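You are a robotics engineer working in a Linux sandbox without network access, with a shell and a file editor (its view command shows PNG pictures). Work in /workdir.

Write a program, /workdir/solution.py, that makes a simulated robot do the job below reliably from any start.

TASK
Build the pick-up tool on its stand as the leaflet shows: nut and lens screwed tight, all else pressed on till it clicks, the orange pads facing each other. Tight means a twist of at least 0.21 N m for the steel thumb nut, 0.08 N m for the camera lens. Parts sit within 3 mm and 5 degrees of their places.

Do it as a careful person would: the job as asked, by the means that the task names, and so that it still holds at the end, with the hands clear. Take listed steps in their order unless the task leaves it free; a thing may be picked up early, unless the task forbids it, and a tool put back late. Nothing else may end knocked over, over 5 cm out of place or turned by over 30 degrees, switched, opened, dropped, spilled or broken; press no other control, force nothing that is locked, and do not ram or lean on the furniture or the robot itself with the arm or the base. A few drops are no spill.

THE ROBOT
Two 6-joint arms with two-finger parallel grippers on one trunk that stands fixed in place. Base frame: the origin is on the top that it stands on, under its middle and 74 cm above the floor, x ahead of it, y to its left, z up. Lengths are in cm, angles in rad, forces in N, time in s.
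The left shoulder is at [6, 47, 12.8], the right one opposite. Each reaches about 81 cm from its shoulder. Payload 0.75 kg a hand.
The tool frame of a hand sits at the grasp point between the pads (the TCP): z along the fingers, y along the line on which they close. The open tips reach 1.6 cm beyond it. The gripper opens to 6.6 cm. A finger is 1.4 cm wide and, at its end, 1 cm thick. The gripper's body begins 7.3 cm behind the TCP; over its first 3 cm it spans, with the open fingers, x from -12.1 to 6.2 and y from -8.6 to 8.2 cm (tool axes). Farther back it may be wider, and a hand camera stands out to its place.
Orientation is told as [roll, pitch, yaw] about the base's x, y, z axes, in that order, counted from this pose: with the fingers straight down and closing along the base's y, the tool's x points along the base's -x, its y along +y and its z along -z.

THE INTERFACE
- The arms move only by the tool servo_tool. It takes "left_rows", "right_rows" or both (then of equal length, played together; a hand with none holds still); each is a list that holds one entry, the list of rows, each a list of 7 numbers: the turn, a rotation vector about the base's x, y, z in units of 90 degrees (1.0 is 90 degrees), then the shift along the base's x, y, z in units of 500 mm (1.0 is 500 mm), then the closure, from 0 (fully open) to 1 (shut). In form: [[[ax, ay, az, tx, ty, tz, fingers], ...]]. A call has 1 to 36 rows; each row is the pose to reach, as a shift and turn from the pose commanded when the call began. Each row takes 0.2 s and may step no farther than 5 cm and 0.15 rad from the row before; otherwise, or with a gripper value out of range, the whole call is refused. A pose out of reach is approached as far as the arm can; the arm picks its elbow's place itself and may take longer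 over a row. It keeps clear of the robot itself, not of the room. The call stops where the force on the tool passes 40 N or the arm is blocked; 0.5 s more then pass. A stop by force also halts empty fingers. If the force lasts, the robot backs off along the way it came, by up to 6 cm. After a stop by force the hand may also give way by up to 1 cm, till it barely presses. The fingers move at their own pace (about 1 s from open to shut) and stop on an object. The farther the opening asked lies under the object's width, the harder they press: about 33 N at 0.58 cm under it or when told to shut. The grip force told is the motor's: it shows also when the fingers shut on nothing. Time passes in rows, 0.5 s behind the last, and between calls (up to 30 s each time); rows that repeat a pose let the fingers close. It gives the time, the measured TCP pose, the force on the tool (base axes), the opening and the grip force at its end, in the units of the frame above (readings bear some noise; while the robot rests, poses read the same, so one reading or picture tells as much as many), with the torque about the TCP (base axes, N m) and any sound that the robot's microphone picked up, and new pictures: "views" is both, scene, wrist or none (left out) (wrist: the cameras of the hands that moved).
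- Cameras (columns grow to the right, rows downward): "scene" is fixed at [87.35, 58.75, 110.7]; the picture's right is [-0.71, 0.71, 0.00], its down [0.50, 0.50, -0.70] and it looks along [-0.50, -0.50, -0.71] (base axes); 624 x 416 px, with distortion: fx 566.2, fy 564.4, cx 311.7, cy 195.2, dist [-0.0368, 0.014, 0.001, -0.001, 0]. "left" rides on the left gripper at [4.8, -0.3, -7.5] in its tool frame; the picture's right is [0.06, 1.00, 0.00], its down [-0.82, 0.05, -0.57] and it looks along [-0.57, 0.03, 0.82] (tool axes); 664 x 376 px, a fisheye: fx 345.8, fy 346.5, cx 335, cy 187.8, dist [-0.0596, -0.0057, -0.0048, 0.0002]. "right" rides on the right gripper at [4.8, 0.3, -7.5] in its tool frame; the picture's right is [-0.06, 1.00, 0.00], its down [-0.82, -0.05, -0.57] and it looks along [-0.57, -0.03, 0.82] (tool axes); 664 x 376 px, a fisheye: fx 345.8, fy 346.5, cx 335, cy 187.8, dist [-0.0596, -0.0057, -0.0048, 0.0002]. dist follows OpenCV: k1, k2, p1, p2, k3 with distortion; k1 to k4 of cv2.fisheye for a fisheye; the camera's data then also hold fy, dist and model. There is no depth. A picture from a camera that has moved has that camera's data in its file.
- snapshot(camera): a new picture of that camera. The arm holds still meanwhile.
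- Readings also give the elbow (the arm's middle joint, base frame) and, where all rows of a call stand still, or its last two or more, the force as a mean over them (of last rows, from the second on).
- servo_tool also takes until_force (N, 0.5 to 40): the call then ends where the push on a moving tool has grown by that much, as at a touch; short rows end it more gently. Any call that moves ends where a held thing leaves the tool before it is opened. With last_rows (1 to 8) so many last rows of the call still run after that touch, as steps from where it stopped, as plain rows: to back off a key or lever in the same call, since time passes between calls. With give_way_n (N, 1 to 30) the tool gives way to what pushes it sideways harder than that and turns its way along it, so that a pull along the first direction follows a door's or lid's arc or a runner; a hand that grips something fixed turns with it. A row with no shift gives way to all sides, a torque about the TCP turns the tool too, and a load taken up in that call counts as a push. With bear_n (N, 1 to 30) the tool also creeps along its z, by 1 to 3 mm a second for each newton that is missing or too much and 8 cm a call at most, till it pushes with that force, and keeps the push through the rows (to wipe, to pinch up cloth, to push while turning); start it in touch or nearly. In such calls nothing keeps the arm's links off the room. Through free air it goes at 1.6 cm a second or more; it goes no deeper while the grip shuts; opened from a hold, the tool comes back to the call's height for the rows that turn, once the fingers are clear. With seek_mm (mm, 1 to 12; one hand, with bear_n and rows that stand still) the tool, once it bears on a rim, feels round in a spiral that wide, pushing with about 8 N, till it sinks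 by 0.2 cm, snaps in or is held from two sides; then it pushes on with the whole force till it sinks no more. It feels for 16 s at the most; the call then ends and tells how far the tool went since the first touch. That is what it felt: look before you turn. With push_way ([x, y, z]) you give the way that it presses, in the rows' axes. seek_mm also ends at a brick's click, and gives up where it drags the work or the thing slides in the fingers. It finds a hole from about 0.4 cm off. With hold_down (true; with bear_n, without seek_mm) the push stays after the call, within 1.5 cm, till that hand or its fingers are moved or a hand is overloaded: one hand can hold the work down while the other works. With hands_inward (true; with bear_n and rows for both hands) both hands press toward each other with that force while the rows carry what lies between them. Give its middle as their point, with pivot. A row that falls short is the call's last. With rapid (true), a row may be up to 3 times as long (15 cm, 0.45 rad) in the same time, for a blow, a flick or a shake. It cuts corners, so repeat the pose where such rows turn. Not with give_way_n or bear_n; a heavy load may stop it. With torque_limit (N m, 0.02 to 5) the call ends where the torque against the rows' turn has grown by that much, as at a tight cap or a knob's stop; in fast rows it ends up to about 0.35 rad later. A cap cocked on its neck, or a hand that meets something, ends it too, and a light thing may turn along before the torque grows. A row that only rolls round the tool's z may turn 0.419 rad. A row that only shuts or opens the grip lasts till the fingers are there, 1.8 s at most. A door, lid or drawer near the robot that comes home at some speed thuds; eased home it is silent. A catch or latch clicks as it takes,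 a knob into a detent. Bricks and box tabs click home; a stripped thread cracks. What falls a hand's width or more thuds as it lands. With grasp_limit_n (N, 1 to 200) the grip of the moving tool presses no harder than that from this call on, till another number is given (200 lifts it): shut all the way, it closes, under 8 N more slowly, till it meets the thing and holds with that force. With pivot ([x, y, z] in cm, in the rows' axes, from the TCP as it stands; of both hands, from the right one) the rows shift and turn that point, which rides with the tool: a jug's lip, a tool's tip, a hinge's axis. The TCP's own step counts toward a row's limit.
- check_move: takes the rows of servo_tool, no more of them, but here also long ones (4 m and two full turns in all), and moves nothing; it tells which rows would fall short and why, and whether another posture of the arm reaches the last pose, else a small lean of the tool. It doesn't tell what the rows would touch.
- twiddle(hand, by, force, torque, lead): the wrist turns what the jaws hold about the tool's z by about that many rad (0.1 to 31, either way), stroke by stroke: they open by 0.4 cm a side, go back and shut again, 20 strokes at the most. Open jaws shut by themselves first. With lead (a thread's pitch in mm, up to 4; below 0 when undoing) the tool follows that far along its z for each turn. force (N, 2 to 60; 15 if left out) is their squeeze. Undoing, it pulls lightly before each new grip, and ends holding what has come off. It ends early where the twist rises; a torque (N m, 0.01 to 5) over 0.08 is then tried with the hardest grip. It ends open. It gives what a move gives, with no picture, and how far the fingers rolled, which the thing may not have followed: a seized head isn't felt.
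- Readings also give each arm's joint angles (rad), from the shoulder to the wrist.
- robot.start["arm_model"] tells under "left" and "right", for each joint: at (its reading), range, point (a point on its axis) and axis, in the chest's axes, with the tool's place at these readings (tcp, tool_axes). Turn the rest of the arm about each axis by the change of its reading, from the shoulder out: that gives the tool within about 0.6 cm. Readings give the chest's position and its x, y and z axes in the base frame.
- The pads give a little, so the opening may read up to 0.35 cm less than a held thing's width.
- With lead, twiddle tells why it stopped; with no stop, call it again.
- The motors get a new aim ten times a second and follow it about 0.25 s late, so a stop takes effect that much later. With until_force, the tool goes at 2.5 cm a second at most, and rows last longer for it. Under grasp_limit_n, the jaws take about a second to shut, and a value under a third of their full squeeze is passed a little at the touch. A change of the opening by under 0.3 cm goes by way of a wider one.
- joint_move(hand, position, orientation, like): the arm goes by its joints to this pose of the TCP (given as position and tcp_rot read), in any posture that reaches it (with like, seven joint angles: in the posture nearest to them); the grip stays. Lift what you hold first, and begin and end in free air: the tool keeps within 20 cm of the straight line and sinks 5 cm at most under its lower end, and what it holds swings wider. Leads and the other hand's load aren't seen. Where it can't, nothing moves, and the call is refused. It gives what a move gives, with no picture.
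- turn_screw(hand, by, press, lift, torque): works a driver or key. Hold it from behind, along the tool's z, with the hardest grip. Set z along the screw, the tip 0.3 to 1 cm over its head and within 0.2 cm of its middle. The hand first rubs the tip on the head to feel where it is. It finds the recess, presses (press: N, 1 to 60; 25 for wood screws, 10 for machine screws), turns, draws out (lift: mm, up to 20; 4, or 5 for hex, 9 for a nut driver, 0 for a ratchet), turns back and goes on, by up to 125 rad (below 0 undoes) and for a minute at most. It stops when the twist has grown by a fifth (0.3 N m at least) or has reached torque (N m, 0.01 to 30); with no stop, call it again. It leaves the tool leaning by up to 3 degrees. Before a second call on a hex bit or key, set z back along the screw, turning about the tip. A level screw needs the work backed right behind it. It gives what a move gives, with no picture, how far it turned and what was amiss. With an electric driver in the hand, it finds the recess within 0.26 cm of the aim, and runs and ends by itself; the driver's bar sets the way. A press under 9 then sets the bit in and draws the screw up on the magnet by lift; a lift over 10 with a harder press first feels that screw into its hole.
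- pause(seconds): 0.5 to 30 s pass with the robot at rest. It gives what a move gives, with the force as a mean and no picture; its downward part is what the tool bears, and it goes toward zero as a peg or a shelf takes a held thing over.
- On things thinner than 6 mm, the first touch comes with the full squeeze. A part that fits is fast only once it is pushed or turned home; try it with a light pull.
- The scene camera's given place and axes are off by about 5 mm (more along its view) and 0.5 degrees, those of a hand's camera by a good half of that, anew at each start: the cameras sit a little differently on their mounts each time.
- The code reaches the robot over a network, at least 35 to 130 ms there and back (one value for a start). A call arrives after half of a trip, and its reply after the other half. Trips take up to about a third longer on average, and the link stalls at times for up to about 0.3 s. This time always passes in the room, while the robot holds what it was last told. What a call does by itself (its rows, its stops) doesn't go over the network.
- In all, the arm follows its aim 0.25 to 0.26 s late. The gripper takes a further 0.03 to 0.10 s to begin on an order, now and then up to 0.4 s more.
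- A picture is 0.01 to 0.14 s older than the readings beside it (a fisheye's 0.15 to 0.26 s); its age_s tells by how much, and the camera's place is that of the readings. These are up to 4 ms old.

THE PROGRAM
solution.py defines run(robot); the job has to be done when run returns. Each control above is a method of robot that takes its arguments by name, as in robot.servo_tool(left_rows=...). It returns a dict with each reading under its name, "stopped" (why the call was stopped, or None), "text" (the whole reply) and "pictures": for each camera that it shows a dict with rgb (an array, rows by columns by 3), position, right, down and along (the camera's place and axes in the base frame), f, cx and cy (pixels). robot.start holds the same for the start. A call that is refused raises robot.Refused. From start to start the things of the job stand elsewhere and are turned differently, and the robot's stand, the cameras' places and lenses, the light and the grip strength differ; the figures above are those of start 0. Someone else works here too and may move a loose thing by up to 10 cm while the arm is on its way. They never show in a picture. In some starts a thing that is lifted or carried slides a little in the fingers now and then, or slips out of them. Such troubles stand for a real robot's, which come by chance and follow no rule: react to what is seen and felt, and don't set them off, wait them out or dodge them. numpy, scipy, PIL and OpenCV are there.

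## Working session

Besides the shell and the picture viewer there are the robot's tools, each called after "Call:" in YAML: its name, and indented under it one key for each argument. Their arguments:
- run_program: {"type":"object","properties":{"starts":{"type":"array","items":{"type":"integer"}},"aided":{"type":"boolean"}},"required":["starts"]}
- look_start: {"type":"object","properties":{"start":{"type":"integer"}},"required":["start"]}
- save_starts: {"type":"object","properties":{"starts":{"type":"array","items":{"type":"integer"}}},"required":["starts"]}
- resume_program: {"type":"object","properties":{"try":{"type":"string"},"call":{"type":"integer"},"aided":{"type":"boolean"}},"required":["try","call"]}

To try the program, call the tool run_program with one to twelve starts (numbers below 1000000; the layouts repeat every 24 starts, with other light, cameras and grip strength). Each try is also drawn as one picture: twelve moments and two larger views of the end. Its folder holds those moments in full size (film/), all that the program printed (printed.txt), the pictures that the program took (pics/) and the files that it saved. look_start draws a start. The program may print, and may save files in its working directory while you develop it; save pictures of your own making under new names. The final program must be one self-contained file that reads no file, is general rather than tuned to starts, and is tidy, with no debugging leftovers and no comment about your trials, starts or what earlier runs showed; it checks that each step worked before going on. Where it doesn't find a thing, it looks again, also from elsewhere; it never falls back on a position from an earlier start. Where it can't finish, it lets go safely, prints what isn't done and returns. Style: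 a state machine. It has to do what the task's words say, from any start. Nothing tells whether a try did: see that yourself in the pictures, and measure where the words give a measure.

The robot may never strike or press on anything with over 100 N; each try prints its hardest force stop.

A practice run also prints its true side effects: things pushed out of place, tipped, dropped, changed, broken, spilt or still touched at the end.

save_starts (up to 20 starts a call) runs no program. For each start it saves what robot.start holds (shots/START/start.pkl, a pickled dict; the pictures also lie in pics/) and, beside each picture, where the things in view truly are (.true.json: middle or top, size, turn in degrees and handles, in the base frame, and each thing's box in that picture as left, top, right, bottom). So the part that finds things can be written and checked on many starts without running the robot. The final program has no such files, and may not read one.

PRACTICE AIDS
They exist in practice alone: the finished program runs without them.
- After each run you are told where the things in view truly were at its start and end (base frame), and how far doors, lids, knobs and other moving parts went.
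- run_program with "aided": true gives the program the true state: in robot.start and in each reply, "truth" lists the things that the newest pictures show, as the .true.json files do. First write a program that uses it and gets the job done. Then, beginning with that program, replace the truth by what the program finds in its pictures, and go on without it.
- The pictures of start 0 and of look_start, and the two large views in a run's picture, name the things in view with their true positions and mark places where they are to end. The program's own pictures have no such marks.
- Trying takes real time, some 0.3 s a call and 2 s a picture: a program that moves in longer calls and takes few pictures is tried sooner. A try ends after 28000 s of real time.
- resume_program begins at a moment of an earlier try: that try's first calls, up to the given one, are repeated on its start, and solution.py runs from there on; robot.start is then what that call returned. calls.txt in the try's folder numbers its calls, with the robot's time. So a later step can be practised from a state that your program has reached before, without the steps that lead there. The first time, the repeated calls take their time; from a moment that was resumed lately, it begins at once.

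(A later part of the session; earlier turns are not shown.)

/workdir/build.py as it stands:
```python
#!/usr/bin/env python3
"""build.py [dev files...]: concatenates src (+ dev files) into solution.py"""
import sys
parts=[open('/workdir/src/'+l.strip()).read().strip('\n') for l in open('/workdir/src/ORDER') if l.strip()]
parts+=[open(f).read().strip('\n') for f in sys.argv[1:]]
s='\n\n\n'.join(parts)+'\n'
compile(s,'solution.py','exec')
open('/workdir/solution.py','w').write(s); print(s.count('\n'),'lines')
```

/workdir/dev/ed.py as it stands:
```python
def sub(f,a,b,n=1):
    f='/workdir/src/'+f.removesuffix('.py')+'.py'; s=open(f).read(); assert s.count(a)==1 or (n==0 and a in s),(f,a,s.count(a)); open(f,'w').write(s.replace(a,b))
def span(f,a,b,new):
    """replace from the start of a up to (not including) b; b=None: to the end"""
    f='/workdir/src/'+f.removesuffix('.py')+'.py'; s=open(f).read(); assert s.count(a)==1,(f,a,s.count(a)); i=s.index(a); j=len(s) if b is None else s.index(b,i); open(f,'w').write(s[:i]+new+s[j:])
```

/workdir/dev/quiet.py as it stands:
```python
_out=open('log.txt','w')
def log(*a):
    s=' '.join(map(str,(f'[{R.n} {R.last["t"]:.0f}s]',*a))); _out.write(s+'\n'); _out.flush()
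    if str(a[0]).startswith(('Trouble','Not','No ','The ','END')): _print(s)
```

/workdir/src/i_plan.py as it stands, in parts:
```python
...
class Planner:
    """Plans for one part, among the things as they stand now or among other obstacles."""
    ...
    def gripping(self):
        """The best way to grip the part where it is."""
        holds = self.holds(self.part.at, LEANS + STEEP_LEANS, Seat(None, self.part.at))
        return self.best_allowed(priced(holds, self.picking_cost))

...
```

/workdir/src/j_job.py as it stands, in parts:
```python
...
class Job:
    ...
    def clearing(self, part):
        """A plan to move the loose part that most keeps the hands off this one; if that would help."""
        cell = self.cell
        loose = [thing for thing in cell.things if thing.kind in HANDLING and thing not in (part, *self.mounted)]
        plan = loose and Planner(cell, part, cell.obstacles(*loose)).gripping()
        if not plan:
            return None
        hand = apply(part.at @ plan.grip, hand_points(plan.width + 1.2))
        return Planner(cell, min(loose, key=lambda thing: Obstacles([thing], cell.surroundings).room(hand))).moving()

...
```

```bash
cd /workdir; cat > /tmp/e.py <<'E'
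exec(open('/workdir/dev/ed.py').read())
sub('j_job','''        if not plan:
            return None
        hand''','''        if not plan or Planner(cell, part).gripping():
            return None
        hand''')
E
python3 /tmp/e.py; python3 build.py dev/wrap.py dev/dbg.py dev/quiet.py
df -h /workdir | tail -1; du -sh runs
```

```text
2499 lines
/dev/vda        252G   14G   69G  17% /
12G	runs
```

Call:
run_program:
  starts: [84,85,86,87,88,129,90,91,92,93,94,95]
  aided: true

```text
start 84: the program ran to its end; ended at 1197 s after 841 calls; force stops 0; side effects: none; picture: runs/047_start84/film.png
truly, at the start (base frame, cm): adapter plate middle [13.7, 24.5, 1.2], turned -83.0 degrees; steel thumb nut middle [20.5, -25.5, 1.0], turned -59.0 degrees; red air coupling middle [33.6, -25.5, 1.3], turned -28.0 degrees; blue air coupling middle [22.4, -36.8, 1.3], turned 152.0 degrees; black camera middle [25.2, 37.8, 2.5], turned -19.0 degrees; camera lens middle [20.0, -8.9, 1.8], turned -90.0 degrees; ring light middle [27.0, 23.9, 0.8], turned -147.0 degrees; white diffuser middle [31.0, -17.8, 0.6], turned -20.0 degrees; gripper body middle [4.7, -23.2, 2.0], turned -175.0 degrees; vacuum block middle [27.3, -43.3, 3.1], turned -27.0 degrees; gripper finger middle [28.8, -7.5, 2.2], turned -61.0 degrees; suction cup middle [25.0, -25.0, 1.0], turned 86.0 degrees; gripper finger middle [7.4, -28.1, 2.2], turned -138.0 degrees; suction cup middle [4.5, -15.1, 1.0], turned 125.0 degrees; finger rest middle [14.2, -31.0, 0.7], turned -90.0 degrees; leaflet middle [51.9, -15.3, 13.3], turned -88.0 degrees
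truly, at the end (base frame, cm): adapter plate middle [12.7, -6.0, 5.5], turned -90.0 degrees; steel thumb nut middle [12.7, -6.0, 7.6], turned -104.0 degrees; red air coupling middle [8.9, -3.4, 6.4], turned 66.0 degrees; blue air coupling middle [8.9, -6.8, 6.4], turned 170.0 degrees; black camera middle [12.7, 0.6, 7.6], turned 90.0 degrees; camera lens middle [12.7, 0.6, 11.3], turned -93.0 degrees; ring light middle [12.7, 0.6, 12.4], turned -60.0 degrees; white diffuser middle [12.7, 0.6, 13.0], turned -2.0 degrees; gripper body middle [11.0, -12.2, 7.1], turned -90.0 degrees; vacuum block middle [16.1, -12.1, 8.2], turned 90.0 degrees; gripper finger middle [11.0, -10.7, 11.3], turned -89.0 degrees; suction cup middle [16.1, -10.5, 11.5], turned -101.0 degrees; gripper finger middle [11.0, -13.6, 11.3], turned 90.0 degrees; suction cup middle [16.1, -13.7, 11.5], turned -177.0 degrees; finger rest middle [14.2, -31.0, 0.7], turned -90.0 degrees; leaflet middle [51.9, -15.3, 13.3], turned -88.0 degrees
[841 1197s] The tool is built.
[841 1197s] END real 2041

start 85: the program ran to its end; ended at 1808 s after 1239 calls; force stops 2, the hardest at 40 N; side effects: none; picture: runs/047_start85/film.png
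truly, at the start (base frame, cm): adapter plate middle [26.9, -19.1, 1.2], turned 84.0 degrees; steel thumb nut middle [-1.6, 8.3, 1.0], turned 48.0 degrees; red air coupling middle [27.6, 16.0, 1.3], turned -167.0 degrees; blue air coupling middle [27.9, 10.7, 1.3], turned -73.0 degrees; black camera middle [14.6, -19.5, 2.5], turned -111.0 degrees; camera lens middle [10.6, -33.1, 1.8], turned -30.0 degrees; ring light middle [9.3, -11.0, 0.8], turned 162.0 degrees; white diffuser middle [5.2, -22.7, 0.6], turned -77.0 degrees; gripper body middle [8.1, 5.6, 2.0], turned -136.0 degrees; vacuum block middle [9.1, 19.8, 3.1], turned -70.0 degrees; gripper finger middle [18.2, 31.6, 2.7], turned 156.0 degrees; suction cup middle [0.8, 27.5, 1.0], turned -76.0 degrees; gripper finger middle [8.6, 28.5, 2.2], turned 62.0 degrees; suction cup middle [29.4, 25.7, 1.0], turned -58.0 degrees; finger rest middle [16.7, 30.0, 0.7], turned 90.0 degrees
truly, at the end (base frame, cm): adapter plate middle [17.4, 5.9, 5.5], turned 90.0 degrees; steel thumb nut middle [17.3, 6.0, 7.6], turned -63.0 degrees; red air coupling middle [21.2, 3.3, 6.4], turned -178.0 degrees; blue air coupling middle [21.2, 6.7, 6.4], turned -50.0 degrees; black camera middle [17.3, -0.7, 7.6], turned 90.0 degrees; camera lens middle [17.3, -0.7, 11.3], turned -87.0 degrees; ring light middle [9.3, -11.0, 0.8], turned 162.0 degrees; white diffuser middle [5.2, -22.7, 0.6], turned -77.0 degrees; gripper body middle [19.2, 12.1, 7.1], turned 90.0 degrees; vacuum block middle [14.1, 12.1, 8.2], turned -90.0 degrees; gripper finger middle [19.2, 10.7, 11.3], turned 90.0 degrees; suction cup middle [14.1, 13.7, 11.5], turned 3.0 degrees; gripper finger middle [18.6, 13.0, 11.8], turned -91.0 degrees; suction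 cup middle [14.1, 10.5, 11.5], turned 138.0 degrees; finger rest middle [16.7, 30.0, 0.7], turned 91.0 degrees
[506 745s] Trouble: the camera is not where it was.
[847 1202s] Trouble: the finger does not sit in its place.
[895 1286s] Trouble: the right hand has no way there.
[1057 1432s] Trouble: the left arm stopped on its way.
[1237 1804s] Not found: finger
[1239 1808s] Not mounted: finger, ring light, diffuser
[1239 1808s] END real 3146

start 86: the program ran to its end; ended at 1217 s after 833 calls; force stops 0; side effects: none; picture: runs/047_start86/film.png
truly, at the start (base frame, cm): adapter plate middle [8.2, 23.1, 1.2], turned -118.0 degrees; steel thumb nut middle [23.1, -2.0, 1.0], turned -126.0 degrees; red air coupling middle [-2.3, -13.3, 1.3], turned -45.0 degrees; blue air coupling middle [26.1, -28.8, 1.3], turned 158.0 degrees; black camera middle [33.4, 9.3, 2.5], turned 120.0 degrees; camera lens middle [23.8, 11.7, 1.8], turned 179.0 degrees; ring light middle [32.0, 18.1, 0.8], turned 47.0 degrees; white diffuser middle [23.0, 22.5, 0.6], turned -177.0 degrees; gripper body middle [29.4, -22.2, 2.0], turned -175.0 degrees; vacuum block middle [31.2, -5.1, 3.1], turned 113.0 degrees; gripper finger middle [32.7, -15.9, 2.2], turned 31.0 degrees; suction cup middle [26.0, 3.8, 1.0], turned 129.0 degrees; gripper finger middle [5.8, -14.8, 2.2], turned 18.0 degrees; suction cup middle [22.7, -6.8, 1.0], turned 106.0 degrees; leaflet middle [50.4, -4.9, 13.3], turned -93.0 degrees; finger rest middle [14.2, -26.0, 0.7], turned -90.0 degrees
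truly, at the end (base frame, cm): adapter plate middle [12.7, -1.1, 5.5], turned -90.0 degrees; steel thumb nut middle [12.7, -1.0, 7.6], turned -7.0 degrees; red air coupling middle [8.9, 1.5, 6.4], turned -32.0 degrees; blue air coupling middle [8.9, -1.9, 6.4], turned 143.0 degrees; black camera middle [12.6, 5.5, 7.6], turned -90.0 degrees; camera lens middle [12.6, 5.5, 11.3], turned 142.0 degrees; ring light middle [12.6, 5.5, 12.4], turned 1.0 degrees; white diffuser middle [12.6, 5.5, 13.0], turned -9.0 degrees; gripper body middle [10.9, -7.3, 7.1], turned -89.0 degrees; vacuum block middle [16.0, -7.2, 8.2], turned 91.0 degrees; gripper finger middle [10.9, -5.8, 11.3], turned -90.0 degrees; suction cup middle [16.0, -5.6, 11.5], turned -161.0 degrees; gripper finger middle [10.9, -8.7, 11.3], turned 91.0 degrees; suction cup middle [16.0, -8.8, 11.5], turned -66.0 degrees; finger rest middle [14.2, -26.0, 0.7], turned -90.0 degrees; leaflet middle [50.4, -4.9, 13.3], turned -93.0 degrees
[833 1217s] The tool is built.
[833 1217s] END real 2166

start 87: the program ran to its end; ended at 1187 s after 928 calls; force stops 0; side effects: none; picture: runs/047_start87/film.png
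truly, at the start (base frame, cm): adapter plate middle [5.0, 25.7, 1.2], turned 121.0 degrees; steel thumb nut middle [21.4, 17.9, 1.0], turned 151.0 degrees; red air coupling middle [15.1, 10.8, 1.3], turned -105.0 degrees; blue air coupling middle [19.2, -36.5, 1.3], turned 93.0 degrees; black camera middle [23.0, -5.2, 2.5], turned 29.0 degrees; camera lens middle [32.0, 12.3, 1.8], turned 161.0 degrees; ring light middle [21.4, 25.9, 0.8], turned -133.0 degrees; white diffuser middle [24.2, 3.3, 0.6], turned 51.0 degrees; gripper body middle [26.3, -39.5, 2.0], turned 132.0 degrees; vacuum block middle [34.8, -29.9, 3.1], turned 121.0 degrees; gripper finger middle [3.5, -13.2, 2.2], turned -76.0 degrees; suction cup middle [17.4, -19.1, 1.0], turned -113.0 degrees; gripper finger middle [0.9, -30.2, 2.2], turned 34.0 degrees; suction cup middle [5.2, -23.3, 1.0], turned -153.0 degrees; finger rest middle [14.2, -31.0, 0.7], turned -90.0 degrees; leaflet middle [50.7, -6.4, 13.3], turned -94.0 degrees
truly, at the end (base frame, cm): adapter plate middle [12.8, -6.1, 5.5], turned -90.0 degrees; steel thumb nut middle [12.7, -6.0, 7.6], turned -126.0 degrees; red air coupling middle [9.0, -3.5, 6.4], turned -179.0 degrees; blue air coupling middle [9.0, -6.9, 6.4], turned 62.0 degrees; black camera middle [12.7, 0.5, 7.6], turned 0.0 degrees; camera lens middle [12.7, 0.5, 11.3], turned -124.0 degrees; ring light middle [12.7, 0.5, 12.4], turned -71.0 degrees; white diffuser middle [12.7, 0.5, 13.0], turned 32.0 degrees; gripper body middle [11.0, -12.3, 7.1], turned -90.0 degrees; vacuum block middle [16.1, -12.2, 8.2], turned -90.0 degrees; gripper finger middle [11.0, -13.7, 11.3], turned 90.0 degrees; suction cup middle [16.1, -10.6, 11.5], turned -29.0 degrees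; gripper finger middle [11.0, -10.8, 11.3], turned -89.0 degrees; suction cup middle [16.1, -13.8, 11.5], turned -151.0 degrees; finger rest middle [14.2, -31.0, 0.7], turned -90.0 degrees; leaflet middle [50.7, -6.4, 13.3], turned -94.0 degrees
[671 911s] Trouble: the cup is not where it was.
[928 1187s] The tool is built.
[928 1187s] END real 2126

start 88: the program ran to its end; ended at 4085 s after 2311 calls; force stops 0; side effects: none; picture: runs/047_start88/film.png
truly, at the start (base frame, cm): adapter plate middle [5.6, 18.9, 1.2], turned -100.0 degrees; steel thumb nut middle [26.3, -18.4, 1.0], turned -1.0 degrees; red air coupling middle [31.0, -21.6, 1.3], turned 80.0 degrees; blue air coupling middle [25.9, 18.4, 1.3], turned 86.0 degrees; black camera middle [38.5, 16.4, 2.5], turned 51.0 degrees; camera lens middle [27.5, 29.3, 1.8], turned 101.0 degrees; ring light middle [35.8, 28.1, 0.8], turned 146.0 degrees; white diffuser middle [29.2, -0.1, 0.6], turned 26.0 degrees; gripper body middle [24.0, -9.5, 2.0], turned 67.0 degrees; vacuum block middle [27.9, -42.1, 3.1], turned -106.0 degrees; gripper finger middle [23.3, -25.1, 2.2], turned 65.0 degrees; suction cup middle [4.0, -32.3, 1.0], turned -176.0 degrees; gripper finger middle [0.3, -13.9, 2.2], turned -29.0 degrees; suction cup middle [9.3, -19.9, 1.0], turned -26.0 degrees; leaflet middle [51.5, -12.9, 13.3], turned -88.0 degrees; finger rest middle [14.2, -31.0, 0.7], turned -90.0 degrees
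truly, at the end (base frame, cm): adapter plate middle [12.7, -6.1, 5.5], turned -90.0 degrees; steel thumb nut middle [12.7, -6.0, 7.6], turned -130.0 degrees; red air coupling middle [8.9, -3.5, 6.4], turned 21.0 degrees; blue air coupling middle [8.9, -6.9, 6.4], turned 75.0 degrees; black camera middle [12.7, 0.5, 7.6], turned 0.0 degrees; camera lens middle [12.7, 0.5, 11.3], turned 47.0 degrees; ring light middle [35.8, 28.1, 0.8], turned 146.0 degrees; white diffuser middle [29.2, -0.1, 0.6], turned 26.0 degrees; gripper body middle [11.0, -12.3, 7.1], turned 90.0 degrees; vacuum block middle [16.1, -12.3, 8.2], turned 90.0 degrees; gripper finger middle [10.9, -11.5, 11.6], turned -90.0 degrees; suction cup middle [16.1, -10.7, 11.5], turned -91.0 degrees; gripper finger middle [11.0, -13.7, 11.3], turned 90.0 degrees; suction cup middle [16.1, -13.9, 11.5], turned 138.0 degrees; finger rest middle [14.2, -31.0, 0.7], turned -90.0 degrees; leaflet middle [55.3, -14.1, 13.3], turned -90.0 degrees
[701 963s] Trouble: the finger does not sit in its place.
[878 1326s] Trouble: the finger is not where it was.
[1061 1692s] Trouble: the hand did not get down to the finger.
[1224 2010s] Trouble: the finger is not where it was.
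[1407 2393s] Trouble: the grip on the finger failed.
[1608 2776s] Trouble: the finger is not where it was.
[1840 3207s] Trouble: the finger is not where it was.
[1940 3370s] Trouble: the finger is not where it was.
[2156 3771s] Trouble: the hand did not get down to the finger.
[2309 4080s] Not found: finger
[2311 4085s] Not mounted: finger, ring light, diffuser
[2311 4085s] END real 6323

start 129: the program ran to its end; ended at 1082 s after 988 calls; force stops 0; side effects: none; picture: runs/047_start129/film.png
truly, at the start (base frame, cm): adapter plate middle [4.8, 24.6, 1.2], turned -94.0 degrees; steel thumb nut middle [30.1, 0.1, 1.0], turned -54.0 degrees; red air coupling middle [11.3, -22.2, 1.3], turned -84.0 degrees; blue air coupling middle [34.1, -5.2, 1.3], turned 2.0 degrees; black camera middle [22.1, 32.2, 2.5], turned -96.0 degrees; camera lens middle [18.0, 23.8, 1.8], turned 103.0 degrees; ring light middle [33.6, 18.6, 0.8], turned 42.0 degrees; white diffuser middle [22.0, 4.8, 0.6], turned 103.0 degrees; gripper body middle [30.4, -13.5, 2.0], turned 149.0 degrees; vacuum block middle [31.1, -27.5, 3.1], turned -63.0 degrees; gripper finger middle [7.6, -22.3, 2.2], turned -41.0 degrees; suction cup middle [23.1, -9.6, 1.0], turned -59.0 degrees; gripper finger middle [18.6, -22.4, 2.2], turned -86.0 degrees; suction cup middle [7.6, -36.2, 1.0], turned -94.0 degrees; leaflet middle [50.8, -6.5, 13.3], turned -85.0 degrees; finger rest middle [14.2, -31.0, 0.7], turned -90.0 degrees
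truly, at the end (base frame, cm): adapter plate middle [12.8, -6.0, 5.5], turned -90.0 degrees; steel thumb nut middle [12.7, -6.0, 7.6], turned 178.0 degrees; red air coupling middle [9.0, -3.4, 6.4], turned 47.0 degrees; blue air coupling middle [9.0, -6.8, 6.4], turned -166.0 degrees; black camera middle [12.8, 0.6, 7.6], turned 0.0 degrees; camera lens middle [12.8, 0.6, 11.3], turned 178.0 degrees; ring light middle [33.6, 18.6, 0.8], turned 42.0 degrees; white diffuser middle [22.0, 4.8, 0.6], turned 103.0 degrees; gripper body middle [10.9, -12.2, 7.1], turned -90.0 degrees; vacuum block middle [16.0, -12.2, 8.2], turned 90.0 degrees; gripper finger middle [7.6, -22.3, 2.2], turned -41.0 degrees; suction cup middle [16.0, -10.6, 11.5], turned 145.0 degrees; gripper finger middle [18.6, -22.4, 2.2], turned -86.0 degrees; suction cup middle [13.7, -43.5, 1.0], turned -91.0 degrees; finger rest middle [14.2, -31.0, 0.7], turned -90.0 degrees; leaflet middle [50.8, -6.5, 13.3], turned -85.0 degrees
[871 906s] Trouble: the cup is not where it was.
[986 1073s] Not found: cup
[988 1082s] Not mounted: cup, finger, finger, ring light, diffuser
[988 1082s] END real 2043

start 90: the program ran to its end; ended at 2069 s after 1749 calls; force stops 1, the hardest at 40 N; side effects: none; picture: runs/047_start90/film.png
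truly, at the start (base frame, cm): adapter plate middle [7.1, 23.9, 1.2], turned -114.0 degrees; steel thumb nut middle [21.9, -7.5, 1.0], turned -13.0 degrees; red air coupling middle [18.4, 13.7, 1.3], turned 102.0 degrees; blue air coupling middle [5.3, -16.1, 1.3], turned -13.0 degrees; black camera middle [25.5, 19.7, 2.5], turned 65.0 degrees; camera lens middle [26.7, 7.7, 1.8], turned 79.0 degrees; ring light middle [39.7, 23.2, 0.8], turned -52.0 degrees; white diffuser middle [31.3, -2.9, 0.6], turned -105.0 degrees; gripper body middle [24.1, -21.1, 2.0], turned -126.0 degrees; vacuum block middle [0.4, -11.2, 3.1], turned -145.0 degrees; gripper finger middle [19.5, 7.6, 2.2], turned 31.0 degrees; suction cup middle [2.1, -33.3, 1.0], turned -90.0 degrees; gripper finger middle [36.2, -41.8, 2.2], turned -60.0 degrees; suction cup middle [33.6, -21.2, 1.0], turned -122.0 degrees; leaflet middle [49.4, -16.7, 13.3], turned -86.0 degrees; finger rest middle [14.2, -31.0, 0.7], turned -90.0 degrees
truly, at the end (base frame, cm): adapter plate middle [12.8, -6.1, 5.5], turned -90.0 degrees; steel thumb nut middle [12.7, -6.0, 7.6], turned -24.0 degrees; red air coupling middle [8.9, -3.5, 6.4], turned -74.0 degrees; blue air coupling middle [9.0, -6.9, 6.4], turned -20.0 degrees; black camera middle [12.7, 0.5, 7.6], turned 90.0 degrees; camera lens middle [12.7, 0.5, 11.3], turned 102.0 degrees; ring light middle [39.7, 23.2, 0.8], turned -52.0 degrees; white diffuser middle [31.3, -2.9, 0.6], turned -105.0 degrees; gripper body middle [11.0, -12.3, 7.1], turned -90.0 degrees; vacuum block middle [28.6, 8.5, 0.9], turned 103.0 degrees; gripper finger middle [17.6, 6.2, 0.7], turned -143.0 degrees; suction cup middle [21.9, 3.6, 0.7], turned -87.0 degrees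; gripper finger middle [36.2, -41.8, 2.2], turned -60.0 degrees; suction cup middle [16.0, -14.1, 6.1], turned 98.0 degrees; finger rest middle [14.2, -31.0, 0.7], turned -90.0 degrees; leaflet middle [49.4, -16.7, 13.3], turned -86.0 degrees
[871 994s] Trouble: the cup does not sit in its place.
[1126 1383s] Trouble: the cup does not sit in its place.
[1164 1422s] Trouble: the hand did not get down to the cup.
[1330 1588s] Trouble: the hand did not get down to the cup.
[1362 1615s] Trouble: the hand did not get down to the cup.
[1595 1884s] Trouble: the cup does not sit in its place.
[1749 2068s] Not mounted: cup, finger, finger, ring light, diffuser
[1749 2068s] Not all the mounted parts are clicked in.
[1749 2068s] END real 3490

start 91: the program ran to its end; ended at 1469 s after 1345 calls; force stops 1, the hardest at 40 N; side effects: none; picture: runs/047_start91/film.png
truly, at the start (base frame, cm): adapter plate middle [11.5, 30.8, 1.2], turned -84.0 degrees; steel thumb nut middle [-3.8, 13.8, 1.0], turned -82.0 degrees; red air coupling middle [22.0, -3.2, 1.3], turned -66.0 degrees; blue air coupling middle [20.9, -24.2, 1.3], turned -135.0 degrees; black camera middle [25.7, 37.4, 2.5], turned -12.0 degrees; camera lens middle [29.7, 0.5, 1.8], turned -56.0 degrees; ring light middle [43.2, 28.3, 0.8], turned 68.0 degrees; white diffuser middle [28.7, 21.6, 0.6], turned 167.0 degrees; gripper body middle [5.7, -15.3, 2.0], turned 117.0 degrees; vacuum block middle [24.8, 9.4, 3.1], turned 79.0 degrees; gripper finger middle [4.1, 7.9, 2.2], turned -1.0 degrees; suction cup middle [5.0, -33.9, 1.0], turned -133.0 degrees; gripper finger middle [6.1, -23.4, 2.2], turned -67.0 degrees; suction cup middle [5.0, -28.0, 1.0], turned 126.0 degrees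; leaflet middle [47.3, 1.4, 13.3], turned -94.0 degrees; finger rest middle [14.2, -21.0, 0.7], turned -90.0 degrees
truly, at the end (base frame, cm): adapter plate middle [12.7, 3.9, 5.5], turned -90.0 degrees; steel thumb nut middle [12.7, 4.0, 7.6], turned 1.0 degrees; red air coupling middle [8.9, 6.5, 6.4], turned -20.0 degrees; blue air coupling middle [8.9, 3.1, 6.4], turned 123.0 degrees; black camera middle [12.7, 10.5, 7.6], turned -89.0 degrees; camera lens middle [12.7, 10.5, 11.3], turned -124.0 degrees; ring light middle [43.2, 28.3, 0.8], turned 68.0 degrees; white diffuser middle [28.7, 21.6, 0.6], turned 167.0 degrees; gripper body middle [11.0, -2.3, 7.1], turned 90.0 degrees; vacuum block middle [16.1, -2.2, 8.2], turned 90.0 degrees; gripper finger middle [4.1, 7.9, 2.2], turned -1.0 degrees; suction cup middle [16.1, -3.8, 11.5], turned -28.0 degrees; gripper finger middle [11.0, -3.7, 11.3], turned 90.0 degrees; suction cup middle [16.0, -0.6, 11.5], turned 135.0 degrees; finger rest middle [14.2, -21.0, 0.7], turned -90.0 degrees; leaflet middle [47.3, 1.4, 13.3], turned -94.0 degrees
[106 219s] Trouble: the plate does not go in.
[452 693s] Trouble: the hand did not get down to the red coupling.
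[737 1094s] Trouble: the hand did not get down to the cup.
[785 1126s] Trouble: the hand did not get down to the cup.
[1235 1283s] Trouble: the cup does not go in.
[1304 1378s] Trouble: no hand can get at the finger.
[1319 1410s] Trouble: no hand can get at the finger.
[1331 1436s] Trouble: no hand can get at the finger.
[1343 1461s] Trouble: no hand can get at the finger.
[1345 1469s] Not mounted: finger, ring light, diffuser
[1345 1469s] END real 2668

start 92: the program ran to its end; ended at 1288 s after 866 calls; force stops 0; side effects: none; picture: runs/047_start92/film.png
truly, at the start (base frame, cm): adapter plate middle [13.7, 30.5, 1.2], turned -179.0 degrees; steel thumb nut middle [33.6, 29.6, 1.0], turned 176.0 degrees; red air coupling middle [26.4, -9.2, 1.3], turned -144.0 degrees; blue air coupling middle [7.9, 4.8, 1.3], turned 145.0 degrees; black camera middle [9.5, 13.4, 2.5], turned 112.0 degrees; camera lens middle [32.5, -8.2, 1.8], turned 21.0 degrees; ring light middle [23.2, 11.9, 0.8], turned 70.0 degrees; white diffuser middle [20.1, -14.1, 0.6], turned -6.0 degrees; gripper body middle [22.7, 0.1, 2.0], turned -109.0 degrees; vacuum block middle [39.2, -29.1, 3.1], turned -38.0 degrees; gripper finger middle [19.8, -21.2, 2.2], turned 160.0 degrees; suction cup middle [12.9, -21.2, 1.0], turned -48.0 degrees; gripper finger middle [22.6, -28.0, 2.2], turned -99.0 degrees; suction cup middle [28.6, -19.4, 1.0], turned 87.0 degrees; leaflet middle [47.0, -0.2, 13.3], turned -89.0 degrees; finger rest middle [14.2, -31.0, 0.7], turned -90.0 degrees
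truly, at the end (base frame, cm): adapter plate middle [12.8, -6.1, 5.5], turned -90.0 degrees; steel thumb nut middle [12.7, -6.0, 7.6], turned 152.0 degrees; red air coupling middle [9.0, -3.5, 6.4], turned -98.0 degrees; blue air coupling middle [9.0, -6.9, 6.4], turned 85.0 degrees; black camera middle [12.7, 0.5, 7.6], turned 90.0 degrees; camera lens middle [12.7, 0.5, 11.3], turned -168.0 degrees; ring light middle [12.7, 0.5, 12.4], turned 150.0 degrees; white diffuser middle [12.7, 0.5, 13.0], turned -62.0 degrees; gripper body middle [11.0, -12.3, 7.1], turned -90.0 degrees; vacuum block middle [16.1, -12.2, 8.2], turned -89.0 degrees; gripper finger middle [11.0, -10.8, 11.3], turned -90.0 degrees; suction cup middle [16.1, -13.8, 11.5], turned -120.0 degrees; gripper finger middle [11.0, -13.7, 11.3], turned 90.0 degrees; suction cup middle [16.1, -10.6, 11.5], turned -162.0 degrees; finger rest middle [14.2, -31.0, 0.7], turned -90.0 degrees
[866 1288s] The tool is built.
[866 1288s] END real 2277

start 93: the program ran to its end; ended at 1433 s after 1048 calls; force stops 0; side effects: none; picture: runs/047_start93/film.png
truly, at the start (base frame, cm): adapter plate middle [8.9, 22.9, 1.2], turned 89.0 degrees; steel thumb nut middle [34.3, 27.7, 1.0], turned -69.0 degrees; red air coupling middle [27.5, 3.3, 1.3], turned -86.0 degrees; blue air coupling middle [13.2, -14.5, 1.3], turned 169.0 degrees; black camera middle [20.3, 30.2, 2.5], turned -15.0 degrees; camera lens middle [24.7, 22.0, 1.8], turned -2.0 degrees; ring light middle [20.0, 43.5, 0.8], turned -60.0 degrees; white diffuser middle [36.8, 10.0, 0.6], turned 85.0 degrees; gripper body middle [30.9, -4.5, 2.0], turned 132.0 degrees; vacuum block middle [24.6, -12.6, 3.1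], turned -95.0 degrees; gripper finger middle [20.6, 12.5, 2.2], turned 17.0 degrees; suction cup middle [22.2, -32.5, 1.0], turned -82.0 degrees; gripper finger middle [30.3, -12.8, 2.2], turned -46.0 degrees; suction cup middle [27.0, -18.1, 1.0], turned -64.0 degrees; leaflet middle [53.2, -7.3, 13.3], turned -89.0 degrees; finger rest middle [14.2, -26.0, 0.7], turned -90.0 degrees
truly, at the end (base frame, cm): adapter plate middle [12.8, -1.1, 5.5], turned -90.0 degrees; steel thumb nut middle [12.7, -1.0, 7.6], turned 47.0 degrees; red air coupling middle [8.9, 1.5, 6.4], turned -123.0 degrees; blue air coupling middle [9.0, -1.9, 6.4], turned -134.0 degrees; black camera middle [12.7, 5.5, 7.6], turned 90.0 degrees; camera lens middle [12.7, 5.5, 11.3], turned 80.0 degrees; ring light middle [12.7, 5.5, 12.3], turned 120.0 degrees; white diffuser middle [12.7, 5.5, 13.0], turned -137.0 degrees; gripper body middle [11.0, -7.3, 7.1], turned -90.0 degrees; vacuum block middle [16.1, -7.3, 8.2], turned -90.0 degrees; gripper finger middle [11.0, -5.8, 11.3], turned -90.0 degrees; suction cup middle [16.1, -5.7, 11.5], turned -89.0 degrees; gripper finger middle [11.0, -8.7, 11.3], turned 90.0 degrees; suction cup middle [16.1, -8.9, 11.5], turned 119.0 degrees; finger rest middle [14.2, -26.0, 0.7], turned -90.0 degrees; leaflet middle [53.2, -7.3, 13.3], turned -89.0 degrees
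[717 1011s] Trouble: the finger does not go in.
[737 1033s] Trouble: the finger does not go in.
[780 1085s] Trouble: the finger does not sit in its place.
[1048 1433s] The tool is built.
[1048 1433s] END real 2472

start 94: the program ran to its end; ended at 1222 s after 877 calls; force stops 0; side effects: none; picture: runs/047_start94/film.png
truly, at the start (base frame, cm): adapter plate middle [12.5, 31.5, 1.2], turned 25.0 degrees; steel thumb nut middle [20.5, -3.1, 1.0], turned 12.0 degrees; red air coupling middle [-1.4, -9.0, 1.3], turned -123.0 degrees; blue air coupling middle [21.0, -27.4, 1.3], turned 97.0 degrees; black camera middle [47.7, 16.3, 2.5], turned 36.0 degrees; camera lens middle [14.2, 16.4, 1.8], turned -85.0 degrees; ring light middle [31.2, 12.4, 0.8], turned 154.0 degrees; white diffuser middle [31.4, -4.1, 0.6], turned 145.0 degrees; gripper body middle [27.0, -44.8, 2.0], turned 68.0 degrees; vacuum block middle [25.7, -30.8, 3.1], turned -64.0 degrees; gripper finger middle [26.6, -17.8, 2.2], turned 117.0 degrees; suction cup middle [32.6, -14.0, 1.0], turned 106.0 degrees; gripper finger middle [21.0, -35.8, 2.2], turned 27.0 degrees; suction cup middle [38.4, -4.3, 1.0], turned -12.0 degrees; leaflet middle [52.3, -12.5, 13.3], turned -91.0 degrees; finger rest middle [14.2, -31.0, 0.7], turned -90.0 degrees
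truly, at the end (base frame, cm): adapter plate middle [12.7, -5.9, 5.5], turned -90.0 degrees; steel thumb nut middle [12.7, -6.0, 7.6], turned -47.0 degrees; red air coupling middle [8.9, -3.4, 6.4], turned -52.0 degrees; black camera middle [12.7, 0.7, 7.6], turned -90.0 degrees; camera lens middle [12.7, 0.7, 11.3], turned 101.0 degrees; ring light middle [12.7, 0.6, 12.3], turned 140.0 degrees; white diffuser middle [12.7, 0.6, 13.0], turned 104.0 degrees; gripper body middle [10.9, -12.2, 7.1], turned -90.0 degrees; vacuum block middle [16.0, -12.1, 8.2], turned 90.0 degrees; gripper finger middle [10.9, -10.7, 11.3], turned -90.0 degrees; suction cup middle [16.1, -10.5, 11.5], turned -142.0 degrees; gripper finger middle [11.0, -13.6, 11.3], turned 90.0 degrees; suction cup middle [16.0, -13.7, 11.5], turned -148.0 degrees; finger rest middle [14.2, -31.0, 0.7], turned -90.0 degrees; leaflet middle [52.3, -12.5, 13.3], turned -91.0 degrees
[114 183s] Trouble: the nut is not where it was.
[877 1222s] The tool is built.
[877 1222s] END real 2179

start 95: the program ran to its end; ended at 1348 s after 999 calls; force stops 0; side effects: none; picture: runs/047_start95/film.png
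truly, at the start (base frame, cm): adapter plate middle [6.6, 24.2, 1.2], turned -107.0 degrees; steel thumb nut middle [20.3, 7.2, 1.0], turned -100.0 degrees; red air coupling middle [25.1, -12.3, 1.3], turned 110.0 degrees; blue air coupling middle [43.6, 9.5, 1.3], turned -163.0 degrees; black camera middle [18.6, 36.8, 2.5], turned 5.0 degrees; camera lens middle [5.6, 9.0, 1.8], turned -128.0 degrees; ring light middle [29.2, 31.6, 0.8], turned 13.0 degrees; white diffuser middle [28.1, -0.7, 0.6], turned 170.0 degrees; gripper body middle [35.4, -24.0, 2.0], turned -118.0 degrees; vacuum block middle [25.0, -19.7, 3.1], turned 104.0 degrees; gripper finger middle [20.9, -24.6, 2.2], turned -55.0 degrees; suction cup middle [23.3, -37.8, 1.0], turned 174.0 degrees; gripper finger middle [30.1, -31.6, 2.2], turned 51.0 degrees; suction cup middle [5.5, -26.7, 1.0], turned 90.0 degrees; leaflet middle [52.0, -18.1, 13.3], turned -93.0 degrees; finger rest middle [14.2, -31.0, 0.7], turned -90.0 degrees
truly, at the end (base frame, cm): adapter plate middle [12.7, -6.1, 5.5], turned -90.0 degrees; steel thumb nut middle [12.7, -6.0, 7.6], turned -123.0 degrees; red air coupling middle [9.0, -3.5, 6.4], turned 62.0 degrees; blue air coupling middle [8.9, -6.9, 6.4], turned 37.0 degrees; black camera middle [12.8, 0.5, 7.6], turned 1.0 degrees; camera lens middle [12.8, 0.5, 11.3], turned 128.0 degrees; ring light middle [12.8, 0.5, 12.3], turned 108.0 degrees; white diffuser middle [12.8, 0.5, 13.0], turned 147.0 degrees; gripper body middle [10.9, -12.3, 7.1], turned -90.0 degrees; vacuum block middle [16.0, -12.3, 8.2], turned 90.0 degrees; gripper finger middle [10.9, -13.7, 11.3], turned 90.0 degrees; suction cup middle [16.0, -10.7, 11.5], turned -154.0 degrees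; gripper finger middle [11.0, -10.8, 11.3], turned -90.0 degrees; suction cup middle [16.0, -13.9, 11.5], turned 149.0 degrees; finger rest middle [14.2, -31.0, 0.7], turned -90.0 degrees; leaflet middle [52.0, -18.1, 13.3], turned -93.0 degrees
[401 581s] Trouble: the hand did not get down to the camera.
[488 642s] Trouble: the right hand has no way there.
[999 1348s] The tool is built.
[999 1348s] END real 2406
```

```bash
cd /workdir; grep -v " see " runs/047_start85/log.txt | awk -F'[][ ]' '$2>=760 && $2<=1100' | cut -c1-260 | head -70
```

```text
[761 1103s]   ! snap 
[761 1103s]  sink True SNAP 14.3/18 12.3/17 10.5/8 8.1/10 6.5/8 5.9/6 xy [-0.6 -0.1]
[765 1109s] CHECK cup SEARCH sup0.65 [-0.5 -0.1 -0.7 -0.5 -0.2  0. ] true [14.1, 13.7] z10.5 yaw3.0 tilt0
[781 1109s] == state764 real 2047s finger [18. 32.] l c13.2 w1.38 -23/0>-90/-0 (7s)
[784 1117s]  merit finger 1.31
[787 1123s]  merit finger 1.26
[807 1148s]   ! snap 
[807 1148s]  sink True SNAP 22.4/51 20.2/26 18.1/4 16.1/1 14.4/3 11.6/3 9.1/12 8.7/4 6.3/1 4.6/1 1.5/7 0.2/6 xy [-0.4  0.4]
[807 1148s]  inserted None [ 0.4  0.4 -1.3 -0.9 -1.  -0.1] grip 5.6
[810 1152s] CHECK finger SEARCH sup0.80 [-0.3 -0.  -2.5 -0.5 -0.6  1.2] true [19.2, 10.7] z9.1 yaw90.0 tilt0
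[814 1152s] == state809 real 2113s finger [ 8. 29.] l c7.2 w1.38 63/0>-90/-0 (2s)
[817 1160s]  merit finger 1.26
[820 1166s]  merit finger 1.29
[841 1195s]  sink True  19.9/15 18.5/14 16.0/9 15.2/8 13.7/8 10.2/15 9.3/13 9.1/9 8.0/1 4.5/3 1.8/4 1.6/8 -0.8/8 xy [ 0.6 -0.5]
[842 1195s]  inserted None [-0.4  0.5 -1.2 -1.7 -0.   1. ] grip 5.4
[845 1199s]  merit finger 0.5
[847 1202s]  merit finger 0.31
[847 1202s] Trouble: the finger does not sit in its place.
[847 1202s] CHECK finger SEARCH sup0.25 [-0.1  0.  -0.   0.  -0.   0. ] true [18.6, 13.0] z9.4 yaw-91.0 tilt33
[851 1206s]  hints fing0.98(14,11,5.1,t0)
[859 1222s]  hints fing1.13(-11,34,0.5,t84)
[867 1237s]  inspected>1.15 fing1.14(-12,34,0.5,t84)
[875 1250s]  hints fing1.07(14,10,5.1,t0)
[885 1272s]  hints fing1.03(-14,-3,0.5,t90)
[895 1286s] Trouble: the right hand has no way there.
[907 1312s]  hints fing1.18(-11,34,0.5,t84)
[915 1327s]  inspected>1.15 fing1.14(-12,35,0.5,t84)
[929 1356s]  hints fing1.03(-13,-6,0.5,t90)
[975 1381s]  hints fing1.18(-11,34,0.5,t84) fing1.09(14,10,5.1,t0) fing1.03(-13,-6,0.5,t90) fing0.91(9,37,0.5,t84) fing0.90(26,70,0.5,t90) fing0.90(17,13,5.1,t1)
[985 1420s]  inspected>1.03 fing1.09(-12,34,0.5,t84) fing0.62(-13,35,-0.0,t0)
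[1055 1420s] == state984 real 2568s finger [-12.  34.] l c73.5 w1.38 177/28>-90/-56 MOVE to [24.   28.07  0.  ] up1.0 (36s)
[1057 1432s]   !  stopped in row 12 (left hand): the force on the tool passed its limit at 40 N (the readings are from after the stop)
[1057 1432s] Trouble: the left arm stopped on its way.
[1062 1440s]  hints fing1.03(-17,33,0.5,t84) fing0.96(-16,21,0.5,t84)
[1070 1455s]  inspected>1.07 fing0.95(-20,37,0.6,t90)
[1078 1469s]  inspected>1.07 fing0.92(-16,20,0.5,t84)
[1086 1482s]  hints fing1.19(-15,36,0.6,t84)
[1094 1497s]  inspected>1.15 fing0.98(-20,37,0.6,t90)
```

```bash
cd /workdir; awk -F'[][ ]' '$2>=625 && $2<=705' runs/047_start88/log.txt | cut -c1-300; echo; awk -F'[][ ]' '$2>=800 && $2<=850' runs/047_start85/log.txt | cut -c1-300
```

```text
[635 858s] == state606 real 1535s finger [  0. -14.] r c16.2 w1.38 -29/0>90/0 (23s)
[638 869s]  see red :43 grip:58 plat:63 rest:55 fing:74 cup:78 vacu:81 stan:39 
[638 869s]  merit finger 1.33
[641 875s]  see plat:73 fing:90 fing:70 
[641 875s]  merit finger 1.29
[648 891s]  see came:57 grip:61 lens:50 plat:59 fing:80 cup:63 cup:42 vacu:71 stan:21 
[650 894s]  see came:64 grip:54 lens:54 plat:59 nut:89 fing:76 cup:68 vacu:61 stan:9 
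[660 904s]   ! snap 
[660 904s]  sink True SNAP 20.5/23 18.6/18 17.5/9 15.3/2 11.4/16 9.1/10 8.0/9 6.9/6 3.3/4 2.7/5 0.3/1 xy [-0.   0.1]
[660 904s]  inserted None [ 0.1  0.  -1.2 -0.3  0.1  0.4] grip 4.7
[663 908s]  see red :82 came:57 blue:82 grip:57 lens:51 plat:57 nut:83 fing:79 cup:65 vacu:64 stan:15 
[663 908s] CHECK finger SEARCH sup0.79 [-0.2  0.2 -0.4  0.1 -0.2  0.1] true [11.0, -13.7] z9.1 yaw90.0 tilt0
[667 908s] == state662 real 1617s finger [ 23. -25.] r c6.9 w1.38 -115/0>90/0 (2s)
[671 918s]  see plat:48 rest:60 fing:67 
[671 918s]  merit finger 1.3
[674 924s]  see plat:65 fing:66 
[674 924s]  merit finger 1.3
[682 942s]  see came:64 blue:47 grip:67 lens:50 plat:74 diff:72 fing:55 fing:71 cup:64 cup:70 vacu:76 stan:43 SLID [ 1.9  -0.13  0.14] [ 0.09 -2.46  0.17]
[684 944s]  see came:57 blue:59 grip:58 lens:53 plat:78 diff:77 fing:53 fing:79 cup:71 cup:73 vacu:72 stan:32 
[695 956s]  sink True  20.4/17 19.1/20 16.8/7 15.4/5 11.8/8 10.3/2 9.7/8 8.2/3 6.4/10 4.1/16 2.6/14 0.0/8 xy [ 0.1 -0.7]
[696 956s]  see came:53 grip:71 lens:53 plat:73 diff:74 fing:46 fing:74 cup:69 cup:61 vacu:70 
[696 956s]  inserted None [ 0.6 -0.1  0.2 -0.3 -0.  -0. ] grip 5.2
[699 960s]  see red :85 came:62 blue:85 grip:56 lens:47 plat:70 diff:68 nut:85 fing:37 fing:79 cup:67 cup:69 vacu:76 
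[699 960s]  merit finger 0.29
[701 963s]  see red :87 came:67 blue:84 grip:47 lens:48 plat:69 nut:74 fing:33 fing:80 cup:72 cup:66 vacu:80 stan:59 
[701 963s]  merit finger 0.31
[701 963s] Trouble: the finger does not sit in its place.
[701 963s] CHECK finger SEARCH sup0.33 [-0.  0.  0. -0.  0.  0.] true [10.9, -11.5] z9.4 yaw-90.0 tilt27
[705 968s]  see red :67 came:59 blue:60 grip:48 lens:53 plat:67 nut:70 fing:63 cup:78 cup:71 vacu:82 stan:59 
[705 968s]  hints fing1.07(16,-14,5.1,t0)

[807 1148s]   ! snap 
[807 1148s]  sink True SNAP 22.4/51 20.2/26 18.1/4 16.1/1 14.4/3 11.6/3 9.1/12 8.7/4 6.3/1 4.6/1 1.5/7 0.2/6 xy [-0.4  0.4]
[807 1148s]  inserted None [ 0.4  0.4 -1.3 -0.9 -1.  -0.1] grip 5.6
[810 1152s]  see vacu:68 red :83 plat:72 stan:11 blue:81 cup:70 cup:68 fing:80 lens:47 grip:65 nut:78 came:63 
[810 1152s] CHECK finger SEARCH sup0.80 [-0.3 -0.  -2.5 -0.5 -0.6  1.2] true [19.2, 10.7] z9.1 yaw90.0 tilt0
[814 1152s] == state809 real 2113s finger [ 8. 29.] l c7.2 w1.38 63/0>-90/-0 (2s)
[817 1160s]  see rest:59 fing:65 
[817 1160s]  merit finger 1.26
[820 1166s]  see rest:38 fing:70 
[820 1166s]  merit finger 1.29
[827 1180s]  see vacu:35 red :21 plat:29 stan:60 cup:15 cup:12 fing:80 lens:33 grip:38 
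[829 1183s]  see vacu:21 red :7 plat:23 stan:61 cup:11 fing:74 fing:56 lens:31 grip:29 came:42 
[841 1195s]  sink True  19.9/15 18.5/14 16.0/9 15.2/8 13.7/8 10.2/15 9.3/13 9.1/9 8.0/1 4.5/3 1.8/4 1.6/8 -0.8/8 xy [ 0.6 -0.5]
[842 1195s]  see vacu:20 red :16 plat:21 stan:50 cup:10 fing:53 fing:44 grip:15 came:32 SLID [ 1.84  0.36 -0.74] [ 0.46 -1.51  0.88]
[842 1195s]  inserted None [-0.4  0.5 -1.2 -1.7 -0.   1. ] grip 5.4
[845 1199s]  see vacu:30 red :13 plat:23 stan:63 blue:16 cup:11 fing:25 fing:48 lens:37 grip:21 nut:9 came:24 
[845 1199s]  merit finger 0.5
[847 1202s]  see vacu:38 red :71 plat:49 stan:62 blue:62 cup:25 cup:43 fing:25 fing:51 lens:46 grip:29 nut:55 came:41 
[847 1202s]  merit finger 0.31
[847 1202s] Trouble: the finger does not sit in its place.
[847 1202s] CHECK finger SEARCH sup0.25 [-0.1  0.  -0.   0.  -0.   0. ] true [18.6, 13.0] z9.4 yaw-91.0 tilt33
```

```bash
cd /workdir; cat dev/pic.py; python3 dev/pic.py 047_start88 682 684 696 699; cp v/m.png v/m1.png; python3 dev/pic.py 047_start85 827 829 842 845
```

```text
import sys
exec(open('/workdir/dev/load.py').read())
C=calls(sys.argv[1]); ns=[int(a) for a in sys.argv[2:]]
ims=[]
for n in ns:
    while C[n][1]!='snapshot': n+=1
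    r=C[n][3]; ims.append((n,np.ascontiguousarray(r['pictures'][C[n][2]['camera']]['rgb'][::-1,::-1,::-1])))
mont([i for _,i in ims],2,'/workdir/v/m.png',1,[n for n,_ in ims])
```

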